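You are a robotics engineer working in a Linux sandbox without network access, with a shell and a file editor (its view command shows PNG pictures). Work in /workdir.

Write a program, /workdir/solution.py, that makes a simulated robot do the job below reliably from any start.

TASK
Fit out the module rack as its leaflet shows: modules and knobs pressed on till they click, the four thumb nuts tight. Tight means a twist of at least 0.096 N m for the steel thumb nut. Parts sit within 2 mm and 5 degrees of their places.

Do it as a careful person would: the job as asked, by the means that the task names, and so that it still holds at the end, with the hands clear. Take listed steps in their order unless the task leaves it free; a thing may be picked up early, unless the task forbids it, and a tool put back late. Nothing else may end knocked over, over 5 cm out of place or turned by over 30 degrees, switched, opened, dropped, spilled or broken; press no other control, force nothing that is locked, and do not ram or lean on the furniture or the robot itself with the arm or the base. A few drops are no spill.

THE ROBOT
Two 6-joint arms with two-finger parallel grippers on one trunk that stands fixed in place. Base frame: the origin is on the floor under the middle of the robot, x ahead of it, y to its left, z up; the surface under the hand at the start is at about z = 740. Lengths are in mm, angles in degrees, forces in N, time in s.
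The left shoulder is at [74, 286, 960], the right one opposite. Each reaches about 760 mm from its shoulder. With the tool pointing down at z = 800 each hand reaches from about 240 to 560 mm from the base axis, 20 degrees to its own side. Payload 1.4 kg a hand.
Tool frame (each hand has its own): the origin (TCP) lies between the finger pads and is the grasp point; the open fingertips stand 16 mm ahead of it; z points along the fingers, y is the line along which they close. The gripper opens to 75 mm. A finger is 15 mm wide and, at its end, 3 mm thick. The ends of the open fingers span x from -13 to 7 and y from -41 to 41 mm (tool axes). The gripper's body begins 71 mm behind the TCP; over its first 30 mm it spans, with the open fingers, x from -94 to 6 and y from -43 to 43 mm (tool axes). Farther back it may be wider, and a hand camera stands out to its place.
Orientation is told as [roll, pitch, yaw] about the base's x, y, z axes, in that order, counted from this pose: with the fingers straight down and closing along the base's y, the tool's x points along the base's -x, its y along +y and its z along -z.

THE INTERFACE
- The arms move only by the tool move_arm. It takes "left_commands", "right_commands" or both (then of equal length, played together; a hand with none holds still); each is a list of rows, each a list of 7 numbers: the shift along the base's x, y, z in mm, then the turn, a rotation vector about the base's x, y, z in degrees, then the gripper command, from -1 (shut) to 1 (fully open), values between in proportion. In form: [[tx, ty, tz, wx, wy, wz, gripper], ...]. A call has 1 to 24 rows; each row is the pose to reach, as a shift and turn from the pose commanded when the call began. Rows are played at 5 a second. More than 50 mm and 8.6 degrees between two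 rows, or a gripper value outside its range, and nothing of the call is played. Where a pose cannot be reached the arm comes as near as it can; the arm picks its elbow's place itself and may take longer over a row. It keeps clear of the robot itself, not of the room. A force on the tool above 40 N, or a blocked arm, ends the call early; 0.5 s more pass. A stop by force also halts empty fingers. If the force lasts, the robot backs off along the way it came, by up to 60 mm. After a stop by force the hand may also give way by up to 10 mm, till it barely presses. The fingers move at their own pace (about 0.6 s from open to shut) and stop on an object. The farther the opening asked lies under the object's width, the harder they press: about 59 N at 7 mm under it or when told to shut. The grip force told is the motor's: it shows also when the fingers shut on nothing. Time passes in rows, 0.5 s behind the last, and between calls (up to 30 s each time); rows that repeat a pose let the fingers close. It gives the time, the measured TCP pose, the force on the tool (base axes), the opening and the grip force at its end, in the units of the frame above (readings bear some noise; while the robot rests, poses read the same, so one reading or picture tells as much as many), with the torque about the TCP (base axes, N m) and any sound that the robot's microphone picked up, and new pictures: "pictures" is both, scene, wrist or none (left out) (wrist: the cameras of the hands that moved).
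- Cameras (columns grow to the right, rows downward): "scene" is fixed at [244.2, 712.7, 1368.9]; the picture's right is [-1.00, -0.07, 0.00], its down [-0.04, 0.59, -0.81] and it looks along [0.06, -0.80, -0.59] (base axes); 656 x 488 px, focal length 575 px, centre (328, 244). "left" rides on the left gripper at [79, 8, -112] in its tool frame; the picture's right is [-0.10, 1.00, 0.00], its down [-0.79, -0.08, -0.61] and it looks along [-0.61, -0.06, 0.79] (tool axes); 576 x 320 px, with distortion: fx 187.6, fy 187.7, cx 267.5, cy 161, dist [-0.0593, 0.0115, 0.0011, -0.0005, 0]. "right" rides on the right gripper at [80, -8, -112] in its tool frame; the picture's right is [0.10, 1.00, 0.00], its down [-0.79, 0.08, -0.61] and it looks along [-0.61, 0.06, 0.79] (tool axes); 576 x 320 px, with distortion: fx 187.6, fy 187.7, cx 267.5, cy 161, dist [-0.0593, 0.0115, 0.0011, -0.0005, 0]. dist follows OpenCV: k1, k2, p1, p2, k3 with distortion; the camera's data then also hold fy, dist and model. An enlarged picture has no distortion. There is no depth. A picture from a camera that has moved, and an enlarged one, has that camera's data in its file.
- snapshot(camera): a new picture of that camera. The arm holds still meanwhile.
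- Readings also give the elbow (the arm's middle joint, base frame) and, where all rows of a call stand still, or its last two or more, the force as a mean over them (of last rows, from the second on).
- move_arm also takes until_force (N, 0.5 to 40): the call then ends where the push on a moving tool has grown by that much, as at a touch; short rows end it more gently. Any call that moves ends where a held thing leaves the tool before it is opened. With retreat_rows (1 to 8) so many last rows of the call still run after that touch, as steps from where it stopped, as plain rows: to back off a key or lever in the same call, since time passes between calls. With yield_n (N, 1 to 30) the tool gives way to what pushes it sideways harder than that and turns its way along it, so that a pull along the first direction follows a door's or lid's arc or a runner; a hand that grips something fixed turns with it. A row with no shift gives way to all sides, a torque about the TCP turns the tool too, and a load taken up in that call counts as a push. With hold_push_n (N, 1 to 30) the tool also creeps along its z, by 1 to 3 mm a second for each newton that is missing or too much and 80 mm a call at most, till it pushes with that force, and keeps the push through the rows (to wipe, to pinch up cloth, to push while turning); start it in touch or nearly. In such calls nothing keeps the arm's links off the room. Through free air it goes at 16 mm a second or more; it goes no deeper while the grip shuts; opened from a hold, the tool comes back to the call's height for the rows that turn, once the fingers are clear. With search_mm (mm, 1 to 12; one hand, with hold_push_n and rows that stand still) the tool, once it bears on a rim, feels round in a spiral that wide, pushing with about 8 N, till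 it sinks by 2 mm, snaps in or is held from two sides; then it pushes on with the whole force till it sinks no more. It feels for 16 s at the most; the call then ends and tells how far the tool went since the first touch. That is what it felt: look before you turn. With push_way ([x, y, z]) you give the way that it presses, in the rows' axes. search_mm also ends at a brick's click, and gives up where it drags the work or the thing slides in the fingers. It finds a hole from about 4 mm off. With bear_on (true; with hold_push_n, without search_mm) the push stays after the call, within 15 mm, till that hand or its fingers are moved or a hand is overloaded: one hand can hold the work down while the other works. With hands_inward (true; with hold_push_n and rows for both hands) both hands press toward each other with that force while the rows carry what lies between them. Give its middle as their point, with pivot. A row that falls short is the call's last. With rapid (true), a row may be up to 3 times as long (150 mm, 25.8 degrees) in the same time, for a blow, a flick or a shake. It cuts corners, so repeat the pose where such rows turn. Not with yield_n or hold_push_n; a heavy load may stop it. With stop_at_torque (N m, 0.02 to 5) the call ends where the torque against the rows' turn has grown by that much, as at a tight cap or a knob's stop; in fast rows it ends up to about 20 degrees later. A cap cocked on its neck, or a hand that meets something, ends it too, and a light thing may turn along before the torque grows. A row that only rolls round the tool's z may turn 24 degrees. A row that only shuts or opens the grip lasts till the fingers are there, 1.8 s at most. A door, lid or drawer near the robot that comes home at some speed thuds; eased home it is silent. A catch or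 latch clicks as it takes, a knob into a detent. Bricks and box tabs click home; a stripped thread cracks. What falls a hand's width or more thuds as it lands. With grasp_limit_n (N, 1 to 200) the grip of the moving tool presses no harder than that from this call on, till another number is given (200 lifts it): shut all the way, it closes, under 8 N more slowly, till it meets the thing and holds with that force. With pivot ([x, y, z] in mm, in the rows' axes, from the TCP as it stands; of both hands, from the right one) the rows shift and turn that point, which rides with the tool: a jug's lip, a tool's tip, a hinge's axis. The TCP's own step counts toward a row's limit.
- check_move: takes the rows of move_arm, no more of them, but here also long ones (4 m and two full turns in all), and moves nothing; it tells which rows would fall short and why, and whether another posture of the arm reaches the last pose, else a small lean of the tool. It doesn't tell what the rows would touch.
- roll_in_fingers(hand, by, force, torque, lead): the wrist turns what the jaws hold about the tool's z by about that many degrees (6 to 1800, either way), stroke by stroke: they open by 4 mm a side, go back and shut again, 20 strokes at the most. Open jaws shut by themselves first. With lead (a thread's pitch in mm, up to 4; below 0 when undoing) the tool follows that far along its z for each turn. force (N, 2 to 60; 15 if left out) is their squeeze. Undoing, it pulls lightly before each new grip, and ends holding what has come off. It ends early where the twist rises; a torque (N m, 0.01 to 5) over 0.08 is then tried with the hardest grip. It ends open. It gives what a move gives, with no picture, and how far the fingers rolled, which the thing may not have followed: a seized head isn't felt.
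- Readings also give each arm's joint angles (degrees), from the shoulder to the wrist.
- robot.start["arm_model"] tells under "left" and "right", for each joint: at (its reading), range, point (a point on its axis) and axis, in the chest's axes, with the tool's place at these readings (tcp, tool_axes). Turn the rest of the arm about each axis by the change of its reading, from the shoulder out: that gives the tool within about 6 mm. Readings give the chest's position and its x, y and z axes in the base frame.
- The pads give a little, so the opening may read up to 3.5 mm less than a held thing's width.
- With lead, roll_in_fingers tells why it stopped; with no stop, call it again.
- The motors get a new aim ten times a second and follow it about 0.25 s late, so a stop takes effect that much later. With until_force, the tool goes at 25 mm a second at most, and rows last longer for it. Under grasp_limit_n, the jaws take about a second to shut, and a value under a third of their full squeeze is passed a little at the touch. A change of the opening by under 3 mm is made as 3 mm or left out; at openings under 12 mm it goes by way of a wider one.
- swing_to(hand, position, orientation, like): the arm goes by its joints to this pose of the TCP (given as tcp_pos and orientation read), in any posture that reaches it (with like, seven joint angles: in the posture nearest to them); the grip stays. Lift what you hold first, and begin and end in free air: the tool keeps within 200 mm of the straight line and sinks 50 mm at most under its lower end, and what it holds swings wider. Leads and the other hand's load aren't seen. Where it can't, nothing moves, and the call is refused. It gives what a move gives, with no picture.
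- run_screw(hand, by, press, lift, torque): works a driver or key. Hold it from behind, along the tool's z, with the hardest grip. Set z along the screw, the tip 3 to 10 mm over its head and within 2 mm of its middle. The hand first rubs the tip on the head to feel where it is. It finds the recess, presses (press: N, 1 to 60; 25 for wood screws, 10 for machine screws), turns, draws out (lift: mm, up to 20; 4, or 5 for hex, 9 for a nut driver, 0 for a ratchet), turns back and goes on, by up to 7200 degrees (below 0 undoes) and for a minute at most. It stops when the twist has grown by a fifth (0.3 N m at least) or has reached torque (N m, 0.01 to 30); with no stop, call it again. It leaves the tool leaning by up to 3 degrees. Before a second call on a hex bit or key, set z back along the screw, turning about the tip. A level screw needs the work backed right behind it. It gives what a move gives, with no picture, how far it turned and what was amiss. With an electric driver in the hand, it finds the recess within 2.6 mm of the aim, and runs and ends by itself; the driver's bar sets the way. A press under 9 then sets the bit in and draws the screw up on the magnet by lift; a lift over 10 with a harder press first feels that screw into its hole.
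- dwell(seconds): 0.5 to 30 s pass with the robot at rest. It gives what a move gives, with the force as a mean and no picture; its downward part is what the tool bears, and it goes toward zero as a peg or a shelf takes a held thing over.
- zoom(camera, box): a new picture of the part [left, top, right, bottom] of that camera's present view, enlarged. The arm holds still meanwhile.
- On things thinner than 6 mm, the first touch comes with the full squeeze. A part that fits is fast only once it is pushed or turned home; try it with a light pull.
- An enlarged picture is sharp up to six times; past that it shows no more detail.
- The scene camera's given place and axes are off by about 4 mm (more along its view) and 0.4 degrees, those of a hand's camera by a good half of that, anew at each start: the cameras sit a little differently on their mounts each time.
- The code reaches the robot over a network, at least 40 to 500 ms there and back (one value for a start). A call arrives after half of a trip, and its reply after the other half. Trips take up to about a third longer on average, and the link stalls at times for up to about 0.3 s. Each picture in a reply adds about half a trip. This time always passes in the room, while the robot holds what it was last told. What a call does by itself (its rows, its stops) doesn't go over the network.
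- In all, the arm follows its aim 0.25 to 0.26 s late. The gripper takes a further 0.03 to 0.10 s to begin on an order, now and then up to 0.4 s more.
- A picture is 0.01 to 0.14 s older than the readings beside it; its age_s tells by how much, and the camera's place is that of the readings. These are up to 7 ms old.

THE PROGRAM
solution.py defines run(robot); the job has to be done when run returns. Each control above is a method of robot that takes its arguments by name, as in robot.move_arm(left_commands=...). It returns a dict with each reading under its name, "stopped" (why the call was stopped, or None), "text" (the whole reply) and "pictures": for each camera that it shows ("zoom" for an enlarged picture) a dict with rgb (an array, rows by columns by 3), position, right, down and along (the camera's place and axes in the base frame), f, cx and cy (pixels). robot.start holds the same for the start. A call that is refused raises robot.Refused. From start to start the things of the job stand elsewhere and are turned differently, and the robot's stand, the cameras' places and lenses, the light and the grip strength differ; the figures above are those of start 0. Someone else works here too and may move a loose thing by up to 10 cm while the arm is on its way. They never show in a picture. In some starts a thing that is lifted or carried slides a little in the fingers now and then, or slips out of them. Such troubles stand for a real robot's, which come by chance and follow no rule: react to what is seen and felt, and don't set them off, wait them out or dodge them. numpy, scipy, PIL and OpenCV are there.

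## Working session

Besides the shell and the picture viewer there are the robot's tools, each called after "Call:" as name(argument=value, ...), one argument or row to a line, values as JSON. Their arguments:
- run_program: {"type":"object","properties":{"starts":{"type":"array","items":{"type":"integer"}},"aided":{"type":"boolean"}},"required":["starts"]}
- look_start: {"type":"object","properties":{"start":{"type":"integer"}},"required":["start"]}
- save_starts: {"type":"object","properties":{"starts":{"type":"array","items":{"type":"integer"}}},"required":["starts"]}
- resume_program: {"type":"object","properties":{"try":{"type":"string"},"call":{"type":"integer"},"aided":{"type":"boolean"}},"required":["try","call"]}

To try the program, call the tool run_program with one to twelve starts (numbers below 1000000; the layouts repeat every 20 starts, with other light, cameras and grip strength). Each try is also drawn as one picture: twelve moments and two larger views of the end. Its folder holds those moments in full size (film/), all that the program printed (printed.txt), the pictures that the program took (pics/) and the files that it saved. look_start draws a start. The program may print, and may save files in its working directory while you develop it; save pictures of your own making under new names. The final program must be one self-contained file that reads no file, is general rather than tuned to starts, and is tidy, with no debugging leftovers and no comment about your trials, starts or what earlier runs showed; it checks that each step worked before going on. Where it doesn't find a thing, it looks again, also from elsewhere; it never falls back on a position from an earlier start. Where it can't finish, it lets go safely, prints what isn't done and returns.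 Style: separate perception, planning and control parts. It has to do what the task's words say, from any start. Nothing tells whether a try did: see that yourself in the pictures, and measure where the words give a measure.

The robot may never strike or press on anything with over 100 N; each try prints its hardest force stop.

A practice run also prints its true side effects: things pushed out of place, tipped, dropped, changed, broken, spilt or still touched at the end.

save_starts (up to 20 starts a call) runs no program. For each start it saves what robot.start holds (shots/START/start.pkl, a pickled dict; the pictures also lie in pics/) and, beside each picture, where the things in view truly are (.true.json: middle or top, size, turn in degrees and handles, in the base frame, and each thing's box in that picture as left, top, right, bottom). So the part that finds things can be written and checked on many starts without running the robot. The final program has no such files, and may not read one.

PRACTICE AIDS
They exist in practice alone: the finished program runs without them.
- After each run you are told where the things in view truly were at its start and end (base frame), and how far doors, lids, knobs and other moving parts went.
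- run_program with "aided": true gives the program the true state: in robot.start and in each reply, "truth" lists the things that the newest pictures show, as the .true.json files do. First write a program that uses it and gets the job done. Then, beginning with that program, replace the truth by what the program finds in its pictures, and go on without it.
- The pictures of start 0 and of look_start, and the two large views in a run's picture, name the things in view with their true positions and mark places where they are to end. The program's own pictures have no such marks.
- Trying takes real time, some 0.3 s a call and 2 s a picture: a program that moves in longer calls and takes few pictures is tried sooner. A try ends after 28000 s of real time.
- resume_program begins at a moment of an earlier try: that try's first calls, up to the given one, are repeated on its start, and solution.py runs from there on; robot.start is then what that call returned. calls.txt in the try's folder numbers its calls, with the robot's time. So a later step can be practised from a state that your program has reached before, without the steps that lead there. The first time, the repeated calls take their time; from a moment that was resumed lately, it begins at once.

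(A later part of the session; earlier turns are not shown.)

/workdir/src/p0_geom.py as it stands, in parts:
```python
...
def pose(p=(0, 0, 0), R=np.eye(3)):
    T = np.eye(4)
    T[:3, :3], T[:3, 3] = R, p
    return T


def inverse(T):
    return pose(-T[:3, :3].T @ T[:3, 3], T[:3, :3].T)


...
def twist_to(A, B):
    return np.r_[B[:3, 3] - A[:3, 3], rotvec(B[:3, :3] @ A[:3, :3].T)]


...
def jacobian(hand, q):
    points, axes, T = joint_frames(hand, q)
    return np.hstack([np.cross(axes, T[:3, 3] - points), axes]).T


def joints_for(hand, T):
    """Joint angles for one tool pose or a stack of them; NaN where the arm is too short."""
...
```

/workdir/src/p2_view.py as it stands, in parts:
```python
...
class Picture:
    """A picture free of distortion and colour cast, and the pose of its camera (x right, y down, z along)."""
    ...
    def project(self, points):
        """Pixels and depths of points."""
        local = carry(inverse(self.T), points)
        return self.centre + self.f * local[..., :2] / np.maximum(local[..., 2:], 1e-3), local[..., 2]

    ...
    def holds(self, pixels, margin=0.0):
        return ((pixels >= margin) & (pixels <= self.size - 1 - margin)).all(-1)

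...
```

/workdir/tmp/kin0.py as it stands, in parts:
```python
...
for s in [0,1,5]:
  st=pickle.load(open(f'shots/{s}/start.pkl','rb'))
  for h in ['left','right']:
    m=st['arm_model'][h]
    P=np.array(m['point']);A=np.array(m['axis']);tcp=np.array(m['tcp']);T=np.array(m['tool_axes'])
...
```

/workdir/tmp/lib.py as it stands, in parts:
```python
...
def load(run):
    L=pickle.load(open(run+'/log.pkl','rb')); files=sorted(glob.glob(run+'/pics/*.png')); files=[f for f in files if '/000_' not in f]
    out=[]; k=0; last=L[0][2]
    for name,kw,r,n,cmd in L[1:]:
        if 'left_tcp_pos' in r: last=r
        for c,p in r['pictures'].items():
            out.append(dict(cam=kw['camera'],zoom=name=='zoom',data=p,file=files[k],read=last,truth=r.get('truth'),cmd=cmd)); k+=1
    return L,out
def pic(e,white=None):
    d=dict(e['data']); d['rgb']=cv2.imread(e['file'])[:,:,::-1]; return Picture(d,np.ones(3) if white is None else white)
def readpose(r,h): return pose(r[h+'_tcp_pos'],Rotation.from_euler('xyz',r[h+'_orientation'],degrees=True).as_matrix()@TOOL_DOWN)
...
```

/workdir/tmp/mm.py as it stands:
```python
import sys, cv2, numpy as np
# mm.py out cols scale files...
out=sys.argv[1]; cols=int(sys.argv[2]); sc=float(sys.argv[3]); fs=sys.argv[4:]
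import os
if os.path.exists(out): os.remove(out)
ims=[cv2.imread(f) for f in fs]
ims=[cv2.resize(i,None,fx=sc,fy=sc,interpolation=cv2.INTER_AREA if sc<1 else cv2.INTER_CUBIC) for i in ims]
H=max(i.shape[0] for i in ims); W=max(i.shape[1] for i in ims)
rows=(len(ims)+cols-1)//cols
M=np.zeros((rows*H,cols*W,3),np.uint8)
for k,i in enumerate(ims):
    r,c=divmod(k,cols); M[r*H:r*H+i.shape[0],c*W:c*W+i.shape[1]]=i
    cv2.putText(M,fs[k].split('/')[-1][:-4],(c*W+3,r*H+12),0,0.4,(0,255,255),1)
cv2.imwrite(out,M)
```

View /workdir/start0/pics/000_scene.png

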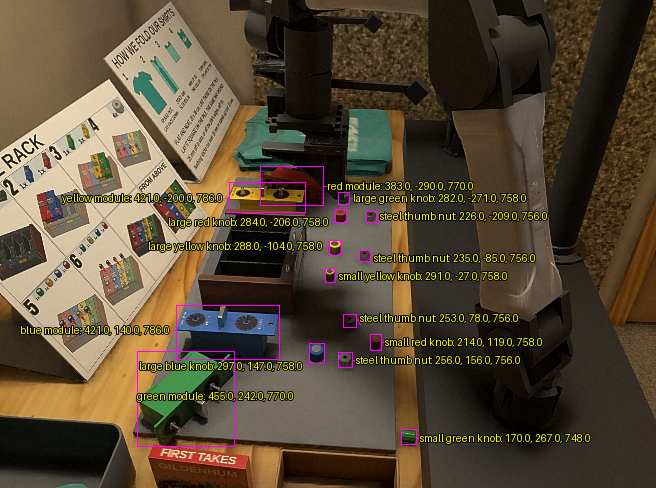

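```bash
cd /workdir; export OPENBLAS_NUM_THREADS=1; ls shots/0 shots/0/pics; python3 - <<'E'
import json,glob
for s in range(20):
    seen={}
    for f in glob.glob(f'shots/{s}/pics/*.true.json'):
        d=json.load(open(f))
        if s==0 and 'scene' in f: print(str(d)[:900])
        L=d if isinstance(d,list) else d.get('things',d)
        for t in L:
            seen[(t['name'],tuple(t['centre']))]=t
    out=[]
    for (n,c),t in sorted(seen.items()):
        if any(k in n for k in('module','knob','nut')) and 'rack' not in n:
            nm=n.replace(' module','M').replace('large ','L').replace('small ','s').replace(' knob','').replace('steel thumb nut','n').replace('yellow','Y').replace('red','R').replace('green','G').replace('blue','B')
            out.append(f"{nm}({c[0]:.0f},{c[1]:.0f}"+(f",z{c[2]:.0f},t{t['tilt']:.0f},y{t['yaw']:.0f}" if t['tilt']>3 or c[2]<754 else '')+')')
    print(s,len(out),' '.join(out))
E
```

```text
shots/0:
pics
start.pkl

shots/0/pics:
000_left.json
000_left.png
000_left.true.json
000_right.json
000_right.png
000_right.true.json
000_scene.json
000_scene.png
000_scene.true.json
{'time_s': 0.0, 'things': [{'name': 'red module', 'centre': [383.0, -290.0, 770.0], 'size': [41.0, 136.0, 73.0], 'yaw': -109.0, 'tilt': 88, 'foot_top_z': [748.0, 791.0], 'box': [260, 166, 323, 205]}, {'name': 'large red knob', 'centre': [284.0, -206.0, 758.0], 'size': [22.0, 22.0, 17.0], 'yaw': -75.0, 'tilt': 0, 'foot_top_z': [750.0, 767.0], 'box': [335, 209, 346, 222]}, {'name': 'small red knob', 'centre': [214.0, 119.0, 758.0], 'size': [16.0, 16.0, 17.0], 'yaw': 132.0, 'tilt': 0, 'foot_top_z': [750.0, 767.0], 'box': [370, 334, 381, 350]}, {'name': 'steel thumb nut', 'centre': [256.0, 156.0, 756.0], 'size': [19.0, 19.0, 13.0], 'yaw': -63.0, 'tilt': 0, 'foot_top_z':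 [750.0, 763.0], 'box': [338, 352, 352, 367]}, {'name': 'blue module', 'centre': [421.0, 140.0, 786.0], 'size': [41.0, 136.0, 73.0], 'yaw': -90.0, 'tilt': 0, 'foot_top_z': [750.0, 823.0], 'box': [176, 305, 279, 359]}, {'name':
0 16 BM(421,140) GM(455,242,z770,t88,y-28) LB(297,147) LG(282,-271) LR(284,-206) LY(288,-104) RM(383,-290,z770,t88,y-109) sB(283,-324) sG(170,267,z748,t90,y85) sR(214,119) sY(291,-27) n(226,-209) n(235,-85) n(253,78) n(256,156) YM(421,-200)
1 16 BM(471,190) GM(471,265) LB(283,202) LG(224,-140,z753,t32,y-50) LR(356,-131) LY(308,-17) RM(471,-225) sB(342,-205) sG(388,335) sR(311,-109) sY(419,-102) n(261,-27) n(324,-168) n(358,-25) n(420,143) YM(471,-150)
2 14 BM(471,290) GM(432,410,z770,t88,y-64) LB(357,244) LG(358,-133) LR(310,217) LY(293,265) RM(471,-125) sG(555,351) sY(256,-31) n(303,-19) n(316,123) n(346,288) n(577,18,z749,t90,y-90) YM(461,-35,z770,t88,y87)
3 16 BM(421,240) GM(304,323,z770,t88,y5) LB(236,270) LG(279,-215) LR(303,123) LY(418,196) RM(473,-200,z770,t88,y-91) sB(205,-115) sG(459,355) sR(231,204) sY(265,219) n(209,1) n(306,-112) n(314,77) n(513,160) YM(421,-100)
4 16 BM(571,190) GM(518,259,z770,t88,y104) LB(384,82) LG(326,-129,z753,t35,y72) LR(445,-172) LY(440,122) RM(571,-225) sB(320,-240,z748,t90,y91) sG(339,139) sR(430,-34) sY(453,45) n(387,27) n(394,180) n(588,-105) n(647,-104) YM(571,-150)
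5 16 BM(521,190) GM(419,276,z770,t88,y98) LB(400,195) LG(321,-231) LR(404,86) LY(314,-27) RM(521,-225) sB(388,-251) sG(461,339) sR(442,141) sY(382,-29) n(318,150) n(332,19) n(384,-77) n(404,16) YM(521,-150)
6 16 BM(469,216,z770,t88,y22) GM(357,290,z770,t88,y-174) LB(277,129) LG(240,-206) LR(266,-3) LY(304,172) RM(399,-254,z770,t88,y-96) sB(248,-137) sG(559,308) sR(359,-50) sY(351,-100) n(257,89) n(374,-157) n(470,-101) n(565,-72) YM(471,-150)
7 16 BM(554,176,z770,t88,y-106) GM(438,280,z770,t88,y-91) LB(638,50,z751,t90,y95) LG(275,-46,z753,t38,y-93) LR(403,-107) LY(361,-67) RM(492,-220,z770,t88,y90) sB(276,-84,z748,t0,y-156) sG(427,333) sR(364,102) sY(308,-129) n(335,60) n(370,18) n(403,107) n(409,-43) YM(521,-150)
8 16 BM(471,290) GM(400,373,z770,t88,y-83) LB(279,53) LG(459,-173) LR(272,99) LY(325,204) RM(471,-125) sB(245,-27) sG(429,448,z748,t0,y-167) sR(261,217) sY(273,138) n(311,108) n(341,310) n(407,247) n(524,-45) YM(390,-53,z770,t88,y-92)
9 16 BM(521,190) GM(545,291,z770,t88,y-178) LB(336,220) LG(615,-197) LR(382,-78) LY(332,-144) RM(521,-225) sB(414,-259) sG(284,349,z748,t0,y-93) sR(373,94) sY(375,29) n(314,17) n(329,172) n(405,-163) n(419,-128) YM(521,-150)
10 16 BM(571,140) GM(502,236,z770,t88,y92) LB(461,106) LG(311,-279,z751,t90,y-85) LR(375,129) LY(427,18) RM(571,-275) sB(310,-63,z748,t90,y90) sG(356,286) sR(454,151) sY(437,-74) n(389,81) n(427,-29) n(448,-188) n(520,94) YM(571,-200)
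11 15 BM(521,90) GM(568,178,z770,t88,y54) LB(428,113) LG(366,-303) LR(318,-180) LY(407,-208) RM(521,-325) sB(298,-113) sG(271,102,z748,t90,y104) sY(359,-248) n(354,0) n(361,104) n(377,-144) n(611,26) YM(513,-223,z770,t88,y85)
12 15 BM(521,140) GM(525,250,z770,t88,y151) LB(350,105) LG(399,-268) LR(310,-28) RM(601,-302,z770,t88,y74) sB(452,-296) sG(374,184) sR(403,15) sY(314,59) n(351,-10) n(380,-226) n(427,108) n(614,47) YM(538,-166,z770,t88,y-83)
13 16 BM(521,190) GM(619,301,z770,t85,y-11) LB(372,-107) LG(408,-208) LR(406,195) LY(406,-154) RM(521,-225) sB(265,-48,z748,t90,y-95) sG(397,361,z748,t90,y180) sR(408,6) sY(402,85) n(353,131) n(358,-1) n(358,183) n(627,-15,z749,t90,y89) YM(543,-127,z770,t88,y92)
14 15 BM(549,234,z770,t88,y78) GM(503,364,z770,t88,y-72) LB(400,148) LG(322,-139) LR(339,65) LY(328,19) RM(521,-175) sB(401,-137) sG(293,255) sR(351,249) sY(314,-37) n(394,87) n(425,-72) n(643,-72,z746,t180,y41) YM(521,-100)
15 16 BM(435,164,z770,t88,y-87) GM(478,304,z770,t88,y-75) LB(282,186) LG(257,-253) LR(560,-66) LY(327,19) RM(522,-229,z770,t88,y-84) sB(372,-203) sG(216,199,z748,t90,y-88) sR(458,202) sY(277,-81) n(277,-12) n(344,63) n(390,215) n(592,-7,z746,t180,y-136) YM(471,-150)
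16 16 BM(506,141,z770,t88,y-93) GM(456,219,z770,t88,y100) LB(286,170) LG(392,-253) LR(269,-53) LY(338,135) RM(471,-317,z770,t88,y-91) sB(251,-230) sG(246,85) sR(350,-37) sY(305,-13) n(263,12) n(272,-113) n(280,-163) n(564,-33) YM(471,-200)
17 14 BM(471,140) GM(471,215) LB(257,-55) LG(424,-249) LR(287,-128) LY(260,132) RM(361,-241,z770,t88,y169) sB(444,-319) sG(515,277) sR(396,90) n(312,-29) n(330,123) n(349,-60) YM(471,-200)
18 16 BM(498,217,z770,t88,y-91) GM(537,338,z770,t88,y-81) LB(359,76) LG(371,-221) LR(355,134) LY(385,-98) RM(613,-158,z769,t90,y3) sB(315,-188) sG(307,280) sR(380,-57) sY(394,186) n(338,190) n(350,20) n(371,248) n(614,132) YM(503,-91,z770,t88,y-68)
19 16 BM(471,90) GM(471,165) LB(303,81) LG(320,-362) LR(348,-256) LY(315,31) RM(535,-364,z770,t88,y-87) sB(376,-297) sG(519,209) sR(356,-13) sY(309,-195) n(329,-151) n(357,115) n(468,43) n(557,-14) YM(471,-250)
```

```bash
cd /workdir; export OPENBLAS_NUM_THREADS=1; cat > tmp/kq.py <<'E'
exec(open('/workdir/tmp/lib.py').read())
for run in ['runs/004_start1','runs/006_start1','runs/006_start17','runs/006_start21']:
    L=pickle.load(open(run+'/log.pkl','rb'))
    for h in HANDS:
        X=[];Y=[]
        for name,kw,r,n,cmd in L[1:]:
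            if name!='move_arm' or h+'_commands' not in kw or any('reach' in k for k in r): continue
            q=joints_for(h,readpose(r,h)); qc=joints_for(h,pose(*cmd[h]))
            J=jacobian(h,q); tau=J.T@np.r_[np.array(r[h+'_contact_force'])/1000,r[h+'_moment']]
            if np.isfinite(qc-q).all() and np.abs(qc-q).max()<2*DEG: X.append(qc-q);Y.append(tau)
        if len(X)<10: continue
        X=np.array(X);Y=np.array(Y)
        k=(X*Y).sum(0)/(X*X).sum(0); print(run,h,len(X),'k',k,'res',(Y-k*X).std(0),'tau',Y.std(0))
print({k:(v if k not in('pictures','truth','text') else '...') for k,v in L[3][2].items()})
print(L[3][2]['text'][:1500])
for s in (0,1,4,8,12,19):
    seen={}
    for f in glob.glob(f'shots/{s}/pics/*.true.json'):
        for t in json.load(open(f))['things']: seen[t['name']]=t
    o=np.array(seen['blue module']['centre'])-[10,170,0]
    print(s,[(n,t['centre'],t['size'],t['yaw'],t['tilt']) for n,t in seen.items() if not any(k in n for k in ('d module','e module','w module','n module','knob','nut'))])
E
python3 tmp/kq.py
```

```text
runs/006_start1 left 37 k [-10.69  27.75 -43.17  -4.25  -1.93  -8.31] res [0.42 0.75 1.97 1.53 0.12 0.2 ] tau [0.43 0.86 2.06 1.53 0.12 0.21]
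runs/006_start1 right 31 k [-38.81  25.51 -76.35  51.84  -1.35 -11.51] res [0.38 0.68 1.47 1.18 0.14 0.16] tau [0.46 0.77 1.82 1.28 0.14 0.19]
runs/006_start17 left 37 k [ -22.77   33.61 -105.68   40.29   -2.14   -4.48] res [0.35 0.74 1.33 1.31 0.15 0.18] tau [0.36 0.86 1.93 1.38 0.15 0.19]
runs/006_start17 right 31 k [ -63.36   22.98 -130.65   28.3    -2.34  -14.13] res [0.4  0.84 1.06 1.23 0.14 0.15] tau [0.49 0.86 1.8  1.24 0.15 0.18]
runs/006_start21 left 38 k [ -25.27   34.43 -124.73   78.3    -4.28  -14.09] res [0.39 0.57 1.14 1.2  0.14 0.18] tau [0.41 0.77 1.83 1.34 0.15 0.21]
runs/006_start21 right 31 k [ -38.87   32.17 -139.32   35.25    2.25  -11.64] res [0.39 0.57 1.25 1.35 0.14 0.2 ] tau [0.46 0.71 1.88 1.38 0.14 0.22]
{'stopped': None, 'text': '...', 'taken': '', 'truth': '...', 'pictures': '...'}
taken
0 []
1 []
4 []
8 []
12 [('grey project board', [451.0, -30.0, 745.0], [640.0, 330.0, 10.0], -90.0, 0)]
19 []
```

```bash
cd /workdir; export OPENBLAS_NUM_THREADS=1; cat > tmp/kq.py <<'E'
exec(open('/workdir/tmp/lib.py').read())
L=pickle.load(open('runs/006_start17/log.pkl','rb'))
k=0
for name,kw,r,n,cmd in L[1:]:
    h='left'
    if name!='move_arm' or h+'_commands' not in kw: continue
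    q=joints_for(h,readpose(r,h)); qc=joints_for(h,pose(*cmd[h]))
    J=jacobian(h,q); tau=J.T@np.r_[np.array(r[h+'_contact_force'])/1000,r[h+'_moment']]
    print((qc-q)/DEG,tau,r[h+'_contact_force'],r[h+'_moment']); k+=1
    if k==1: print(r['text'])
    if k>10: break
E
python3 tmp/kq.py; python3 tmp/mm.py tmp/a.png 3 1 runs/006_start17/pics/0{03,07,15,21,31,41,51,61,71}_*.png; ls runs/006_start17/pics | head -20
```

```text
[ 0.32 -1.06  0.74  0.35 -0.2   0.02] [ 0.02 -0.36 -1.92 -1.47  0.01  0.09] [2.0, 6.2, 2.3] [-0.02, -0.06, -0.03]
clock: 3.6
left_tcp_pos: [152.7, 564.4, 997.7]
left_orientation: [0.2, 0.0, 59.7]
left_contact_force: [2.0, 6.2, 2.3]
left_moment: [-0.02, -0.06, -0.03]
left_opening: 75.1
left_grip_force: 0.0
left_joint angles: [-69.1, 11.3, 0.0, 88.2, 80.5, 90.2, -9.4]
left_elbow: [86.0, 367.1, 1218.8]
right_tcp_pos: [293.9, -151.6, 991.3]
right_orientation: [-0.1, 0.7, 0.3]
right_contact_force: [-1.1, -0.2, -0.6]
right_moment: [0.02, 0.01, 0.0]
right_opening: 75.1
right_grip_force: 0.0
right_joint angles: [28.0, 10.0, 0.0, 91.2, 79.4, 89.8, 27.7]
right_elbow: [118.1, -269.0, 1219.9]
left joints allow a turn about the tool's z of: [110.0, -130.0]
chest position: [0.0, -0.1, 960.1]
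chest axes: [[1.0, 0.0001, 0.0], [-0.0001, 1.0, 0.0], [0.0, 0.0, 1.0]]
[ 0.05 -1.02  0.8  -0.03  0.19 -0.06] [ 0.12 -0.41 -1.32 -0.76 -0.02  0.  ] [3.7, -0.9, 2.5] [-0.03, 0.06, -0.04]
[-0.24  0.39 -0.01 -0.97 -0.47  0.28] [-0.24  0.62  1.69  1.32  0.07 -0.34] [-4.6, 2.2, -0.4] [0.13, 0.08, 0.07]
[ 0.4  -0.89  0.73 -0.5   0.26 -0.49] [ 0.59 -0.87 -2.71 -1.81  0.13  0.33] [7.7, -1.5, 1.9] [0.0, 0.13, -0.1]
[-0.28  0.91 -1.1   0.89 -0.48  0.58] [-0.66  1.05  2.12  1.39 -0.09 -0.28] [-5.5, 2.1, -2.5] [0.02, -0.07, 0.05]
[ 0.19  0.47 -0.02  0.17  0.39 -0.52] [-0.18  0.08  0.24  0.19 -0.09  0.09] [-1.0, 0.1, -0.1] [-0.09, 0.0, -0.04]
[-0.31 -0.98 -0.33  0.24  0.26  0.16] [-0.08  1.13  2.12  1.47  0.25  0.22] [-7.0, 3.0, -1.9] [-0.09, -0.05, 0.09]
[-0.23  0.87 -0.71  0.57 -0.3   0.34] [ 0.38 -1.36 -2.02 -1.71  0.13  0.25] [6.6, -3.5, 2.2] [0.08, 0.09, 0.04]
[ 0.21 -0.77  0.76 -0.85  0.38 -0.56] [ 0.   -0.52 -1.56 -0.9  -0.    0.1 ] [4.2, -1.1, 0.9] [0.06, 0.16, -0.09]
[-0.27 -0.53  0.24  0.81  0.42 -0.66] [-0.28 -0.86 -1.72 -0.97 -0.12 -0.06] [2.6, -2.6, 1.4] [-0.05, 0.01, -0.09]
[ 0.22  1.04 -1.31  1.06 -0.34  0.24] [-0.4   0.55  1.98  1.52 -0.05 -0.29] [-6.4, 1.1, -1.1] [0.06, -0.1, 0.09]
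000_left.json
000_left.png
000_right.json
000_right.png
000_scene.json
000_scene.png
004_scene.json
004_scene.png
005_zoom.json
005_zoom.png
009_left.json
009_left.png
010_zoom.json
010_zoom.png
012_left.json
012_left.png
013_zoom.json
013_zoom.png
016_left.json
016_left.png[ WARN:0@0.006] global loadsave.cpp:275 findDecoder imread_('runs/006_start17/pics/003_*.png'): can't open/read file: check file path/integrity
[ WARN:0@0.006] global loadsave.cpp:275 findDecoder imread_('runs/006_start17/pics/007_*.png'): can't open/read file: check file path/integrity
[ WARN:0@0.006] global loadsave.cpp:275 findDecoder imread_('runs/006_start17/pics/015_*.png'): can't open/read file: check file path/integrity
[ WARN:0@0.012] global loadsave.cpp:275 findDecoder imread_('runs/006_start17/pics/031_*.png'): can't open/read file: check file path/integrity
[ WARN:0@0.017] global loadsave.cpp:275 findDecoder imread_('runs/006_start17/pics/051_*.png'): can't open/read file: check file path/integrity
[ WARN:0@0.017] global loadsave.cpp:275 findDecoder imread_('runs/006_start17/pics/061_*.png'): can't open/read file: check file path/integrity
Traceback (most recent call last):
  File "/workdir/tmp/mm.py", line 7, in <module>
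    ims=[cv2.resize(i,None,fx=sc,fy=sc,interpolation=cv2.INTER_AREA if sc<1 else cv2.INTER_CUBIC) for i in ims]
         ~~~~~~~~~~^^^^^^^^^^^^^^^^^^^^^^^^^^^^^^^^^^^^^^^^^^^^^^^^^^^^^^^^^^^^^^^^^^^^^^^^^^^^^^
cv2.error: OpenCV(4.12.0) /io/opencv/modules/imgproc/src/resize.cpp:4208: error: (-215:Assertion failed) !ssize.empty() in function 'resize'
```

```bash
cd /workdir; F=$(ls runs/006_start17/pics/*.png | grep -v 000_ | grep -v scene | awk 'NR>1' | awk 'NR==1||NR==2||NR==8||NR==17||NR==22||NR==31||NR==58||NR==61||NR==80'); echo $F; python3 tmp/mm.py tmp/a.png 3 1 $F
```

```text
runs/006_start17/pics/009_left.png runs/006_start17/pics/010_zoom.png runs/006_start17/pics/021_zoom.png runs/006_start17/pics/038_left.png runs/006_start17/pics/046_zoom.png runs/006_start17/pics/062_left.png runs/006_start17/pics/110_zoom.png runs/006_start17/pics/115_left.png runs/006_start17/pics/147_zoom.png
```

View /workdir/tmp/a.png

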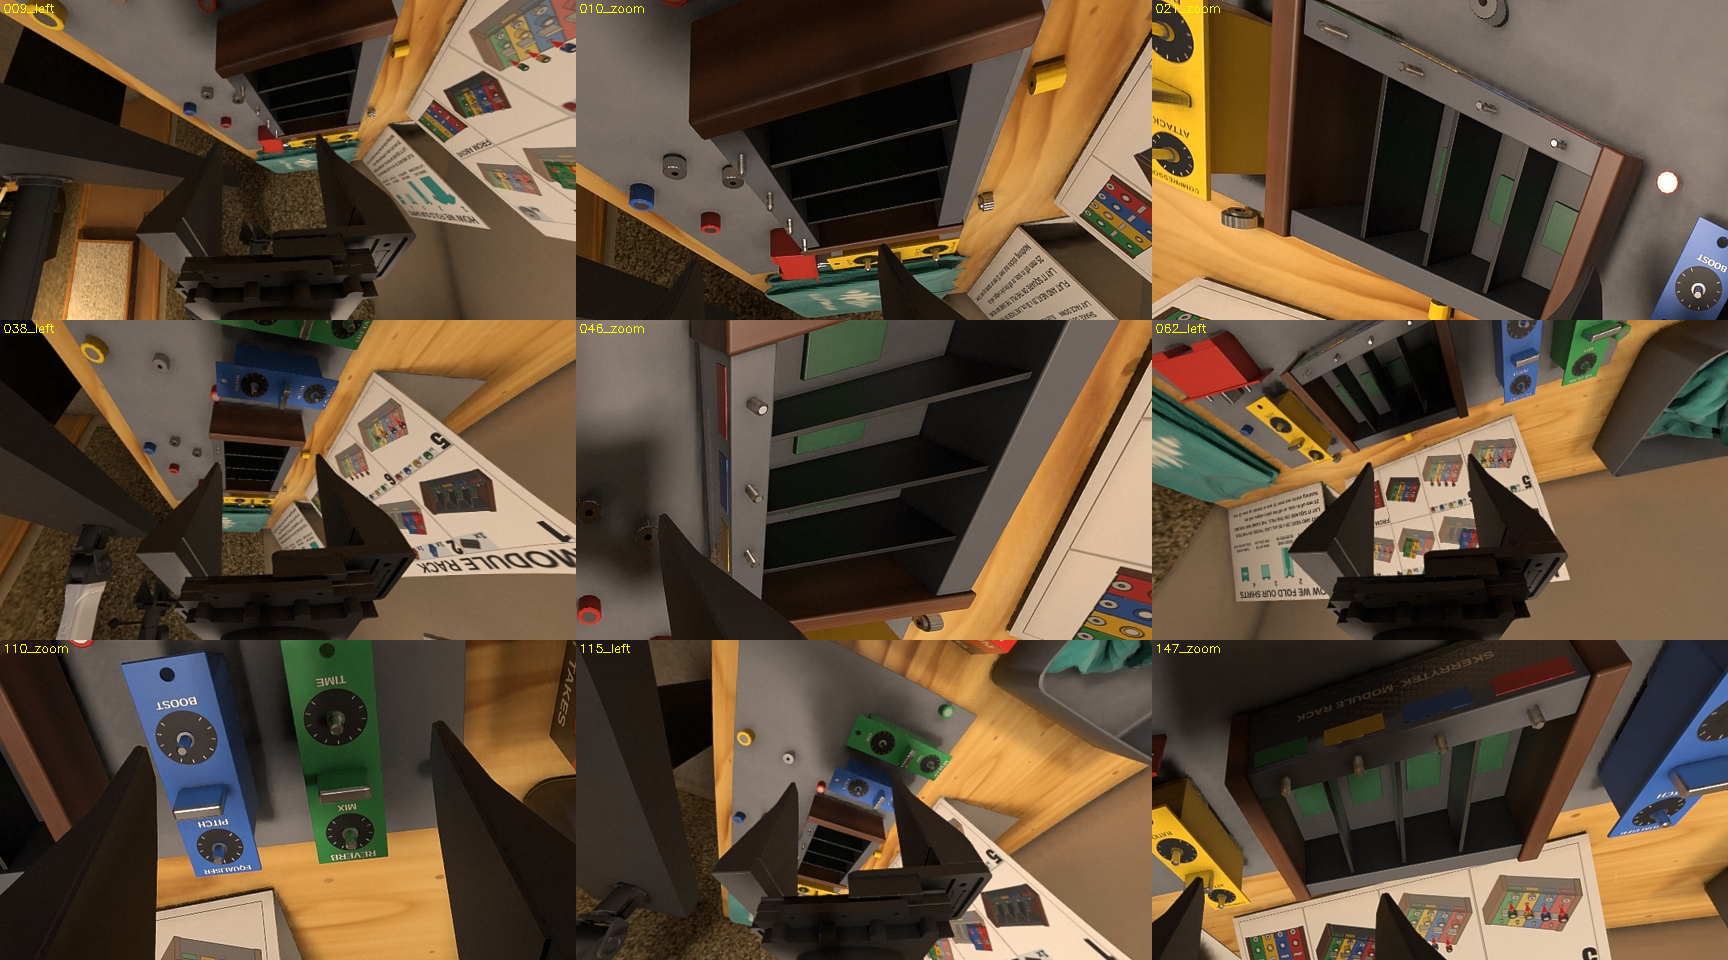

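```bash
cd /workdir; export OPENBLAS_NUM_THREADS=1; cat > tmp/ortho.py <<'E'
exec(open('/workdir/tmp/lib.py').read())
out=[]
for s,rack in [(0,(411,-30)),(8,(461,120)),(10,(561,-30)),(19,(461,-80)),(2,(461,120)),(13,(511,20))]:
    d=pickle.load(open(f'shots/{s}/start.pkl','rb'))
    p=Picture(d['pictures']['scene'])
    X,Y=np.meshgrid(np.arange(400,-480,-2.),np.arange(750,-750,-2.),indexing='ij')
    P=np.stack([X+rack[0],Y+rack[1],0*X+742],-1); px,z=p.project(P); im=p.at(px)*p.holds(px)[...,None]
    im=np.clip(im[:,:,::-1]*1.3,0,255).astype(np.uint8).copy()
    for x in range(-400,400,100): cv2.line(im,(0,(400-x)//2),(750,(400-x)//2),(255,255,0),1) ; cv2.putText(im,str(x),(0,(400-x)//2-2),0,.4,(255,255,255))
    for y in range(-700,750,100): cv2.line(im,((750-y)//2,0),((750-y)//2,8),(255,255,0),1); cv2.putText(im,str(y),((750-y)//2,20),0,.35,(255,255,255))
    cv2.putText(im,f'{s} cam {np.round(p.T[:3,3]-[*rack,0])}',(200,430),0,.5,(0,255,255)); out.append(im)
cv2.imwrite('tmp/a.png',np.vstack([np.hstack(out[i:i+2]) for i in (0,2,4)]))
E
python3 tmp/ortho.py
```

```text
(no output)
```

View /workdir/tmp/a.png

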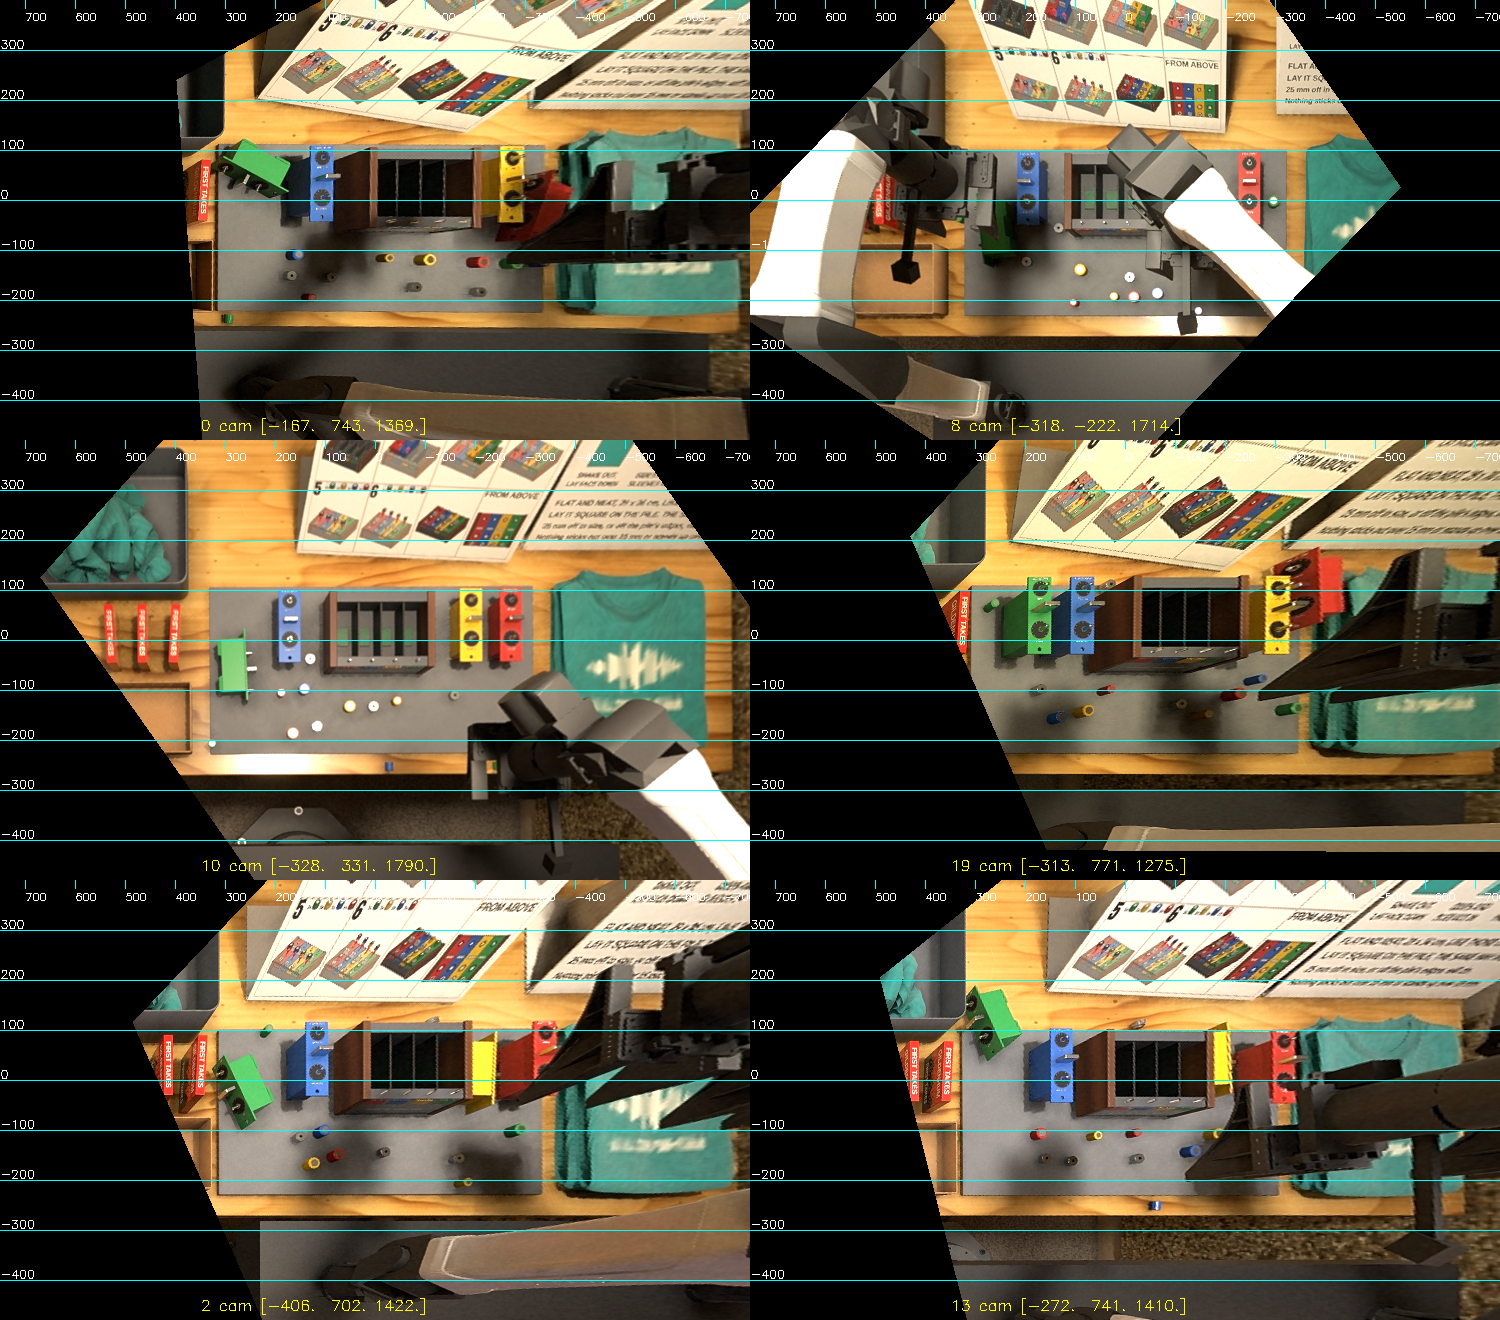

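```bash
cd /workdir; export OPENBLAS_NUM_THREADS=1; python3 - <<'E'
import pickle,numpy as np
for s in range(20):
    p=pickle.load(open(f'shots/{s}/start.pkl','rb'))['pictures']['scene']; print(s,np.round(p['position']),np.round(p['along'],2),round(p['f']),end=' | ')
E
python3 tmp/mm.py tmp/a.png 3 0.9 shots/{17,3,5,9,12,15}/pics/000_scene.png
```

```text
0 [ 244.  713. 1369.] [ 0.06 -0.8  -0.59] 575 | 1 [  16.  725. 1358.] [ 0.33 -0.77 -0.54] 624 | 2 [  55.  822. 1422.] [ 0.32 -0.73 -0.61] 615 | 3 [  19.    5. 1486.] [ 0.47  0.04 -0.88] 289 | 4 [ 157.  631. 1430.] [ 0.34 -0.69 -0.63] 604 | 5 [  81.  705. 1340.] [ 0.34 -0.74 -0.58] 627 | 6 [ 215.   87. 1798.] [ 0.1  -0.07 -0.99] 540 | 7 [ 194. -554. 1503.] [ 0.33  0.62 -0.71] 670 | 8 [ 143. -102. 1714.] [ 0.25  0.26 -0.93] 622 | 9 [ -72.  718. 1131.] [ 0.51 -0.8  -0.32] 575 | 10 [ 233.  301. 1790.] [ 0.22 -0.32 -0.92] 554 | 11 [ 128.  547. 1418.] [ 0.43 -0.65 -0.63] 614 | 12 [ 138. -213. 1789.] [ 0.31  0.17 -0.94] 633 | 13 [ 239.  761. 1410.] [ 0.19 -0.76 -0.62] 569 | 14 [  54.  782. 1376.] [ 0.41 -0.73 -0.54] 651 | 15 [  95.  729. 1414.] [ 0.36 -0.68 -0.63] 670 | 16 [ 206. -524. 1628.] [ 0.23  0.5  -0.83] 527 | 17 [ -26.  739. 1073.] [ 0.43 -0.88 -0.19] 641 | 18 [  22.  691. 1464.] [ 0.4  -0.66 -0.63] 670 | 19 [ 148.  691. 1275.] [ 0.36 -0.83 -0.43] 670 | 
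```

View /workdir/tmp/a.png

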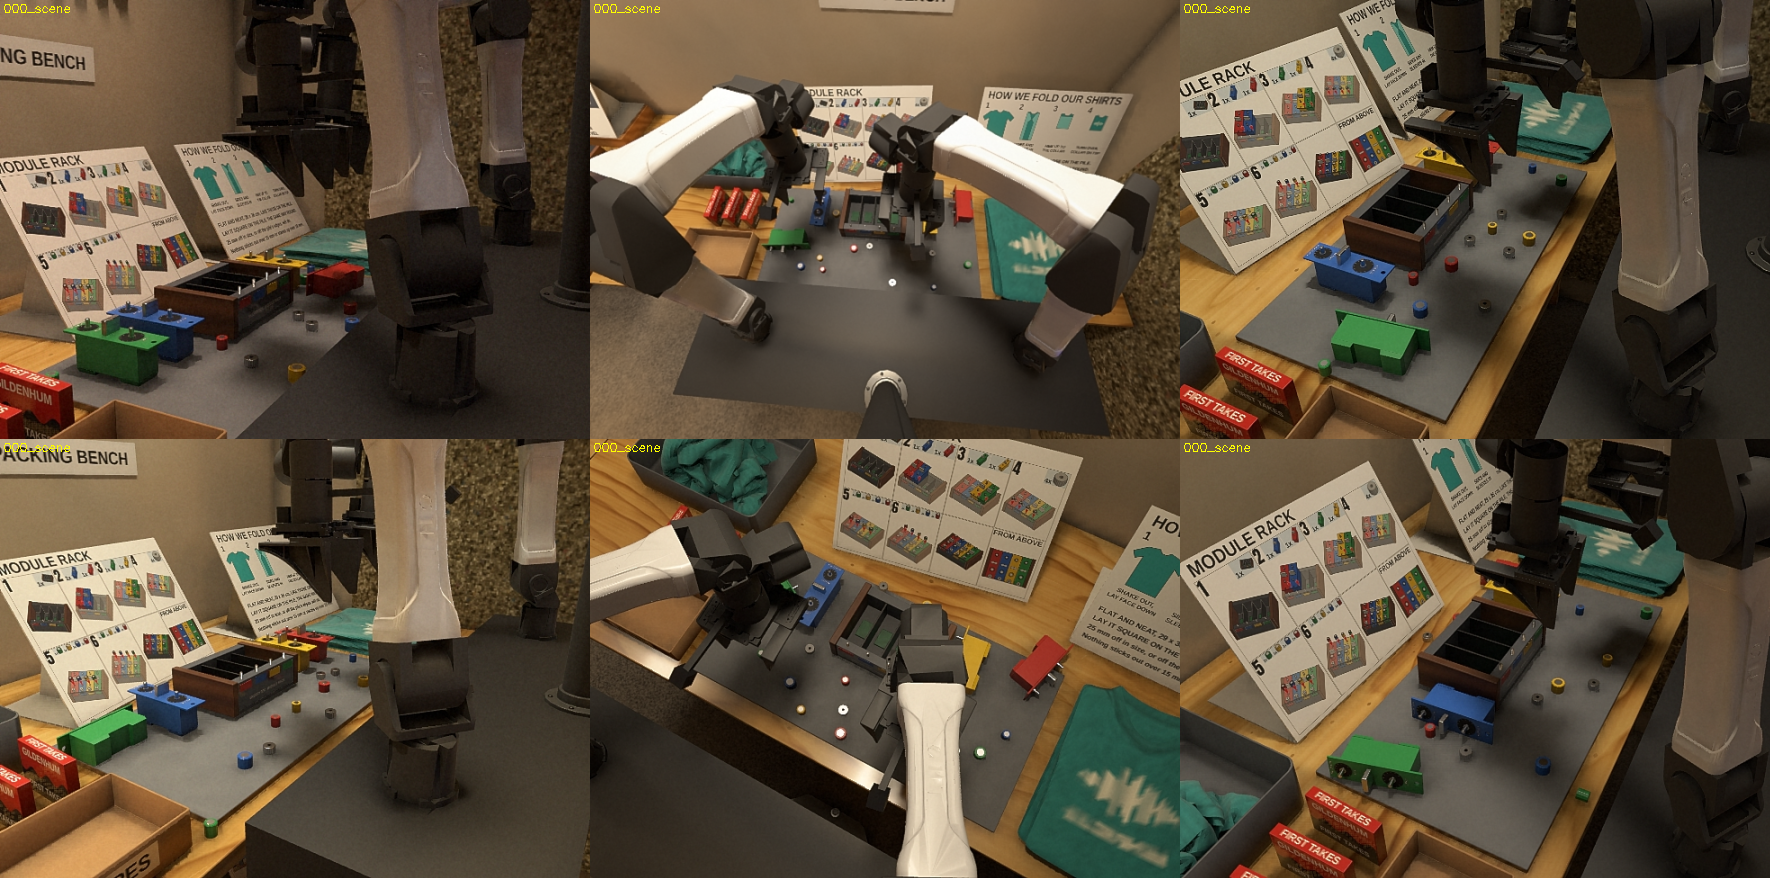

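```bash
cd /workdir; export OPENBLAS_NUM_THREADS=1; cat > tmp/ortho.py <<'E'
exec(open('/workdir/tmp/lib.py').read())
out=[]
for s in (9,17,3,12,5,7):
    d=pickle.load(open(f'shots/{s}/start.pkl','rb'))
    p=Picture(d['pictures']['scene'])
    X,Y=np.meshgrid(np.arange(300,-200,-2.),np.arange(600,-600,-2.),indexing='ij')
    P=np.stack([X,Y,0*X+893],-1); px,z=p.project(P); im=p.at(px)*p.holds(px)[...,None]
    im=np.clip(im[:,:,::-1]*2,0,255).astype(np.uint8).copy()
    for x in range(-100,300,50): cv2.line(im,(0,(300-x)//2),(30,(300-x)//2),(255,255,0),1);cv2.line(im,(280,(300-x)//2),(320,(300-x)//2),(255,255,0),1) ; cv2.putText(im,str(x),(0,(300-x)//2-2),0,.4,(255,255,255))
    for y in range(-500,600,100): cv2.line(im,((600-y)//2,0),((600-y)//2,8),(255,255,0),1); cv2.putText(im,str(y),((600-y)//2,20),0,.35,(255,255,255))
    for y in (300,-300): cv2.circle(im,((600-y)//2,120),3,(0,0,255),-1)
    out.append(im)
cv2.imwrite('tmp/a.png',np.vstack([np.hstack(out[i:i+2]) for i in (0,2,4)]))
L,P=load('runs/006_start17')
for e in P[2:4]: print(e['data'],e['read']['left_tcp_pos'],e['read']['left_orientation'])
for e in P[2:12]: print(twist_to(np.eye(4),inverse(readpose(e['read'],'left'))@pic(e).told)*[1,1,1,57.3,57.3,57.3])
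print([kw for n,kw,*_ in L if n=='zoom'][:3])
print(pickle.load(open('shots/0/start.pkl','rb'))['arm_model']['left'])
E
python3 tmp/ortho.py
```

```text
{'position': array([463. , 183.5, 937.4]), 'right': array([ 0.96, -0.27,  0.05]), 'down': array([-0.11, -0.24,  0.96]), 'along': array([-0.25, -0.93, -0.26]), 'f': 187.6, 'cx': 267.5, 'cy': 161.0, 'fy': 187.7, 'dist': array([-0.06,  0.01,  0.  , -0.  ,  0.  ]), 'model': 'radial', 'age_s': 0.023} [428.7, 56.6, 896.7] [-0.8, -37.3, -100.6]
{'position': array([463. , 183.4, 937.5]), 'right': array([ 0.96, -0.27,  0.05]), 'down': array([-0.11, -0.24,  0.96]), 'along': array([-0.25, -0.93, -0.26]), 'f': 348.6, 'cx': 212.1, 'cy': 294.9, 'age_s': 0.026} [428.7, 56.6, 896.7] [-0.8, -37.3, -100.6]
[  79.58    8.81 -111.92  -28.4   -31.32   91.71]
[  79.44    8.83 -111.94  -28.4   -31.32   91.72]
[  80.08    8.53 -111.97  -28.26  -31.32   91.67]
[  80.11    8.44 -111.98  -28.26  -31.31   91.66]
[  79.34    8.86 -111.96  -28.37  -31.41   91.79]
[  79.34    8.86 -111.96  -28.37  -31.41   91.79]
[  78.42    7.3  -111.96  -28.51  -31.3    91.69]
[  78.42    7.3  -111.96  -28.51  -31.29   91.69]
[  79.08    6.96 -113.25  -28.55  -31.55   91.75]
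[  79.13    6.88 -113.24  -28.55  -31.57   91.76]
[{'camera': 'scene', 'box': [39, 161, 477, 487]}, {'camera': 'left', 'box': [160, 14, 448, 174]}, {'camera': 'left', 'box': [123, 57, 411, 217]}]
{'at': [45.75, 20.26, 0.0, 77.91, 81.44, 90.31, 45.43], 'range': [[-148.0, 173.0], [-88.0, 118.0], [0.0, 0.0], [2.0, 175.0], [-88.0, 88.0], [2.0, 178.0], [-118.0, 118.0]], 'point': [[60.0, 300.0, -40.9], [73.9, 285.7, 0.0], [73.9, 285.7, 0.0], [137.7, 220.2, 247.7], [312.9, 40.4, 272.3], [340.8, 11.7, 198.5], [313.6, 40.0, 163.0]], 'axis': [[0.0, 0.0, -1.0], [0.7163, 0.6978, 0.0], [0.0, 0.0, 0.0], [0.7163, 0.6978, 0.0], [0.7163, 0.6978, 0.0], [0.6978, -0.7163, 0.0069], [-0.0087, 0.0011, 1.0]], 'slides': [False, False, False, False, False, False, False], 'tcp': [270.7, 40.1, 31.6], 'tool_axes': [[-0.9999, 0.0054, -0.0087], [0.0055, 1.0, -0.0011], [0.0087, -0.0011, -1.0]]}
```

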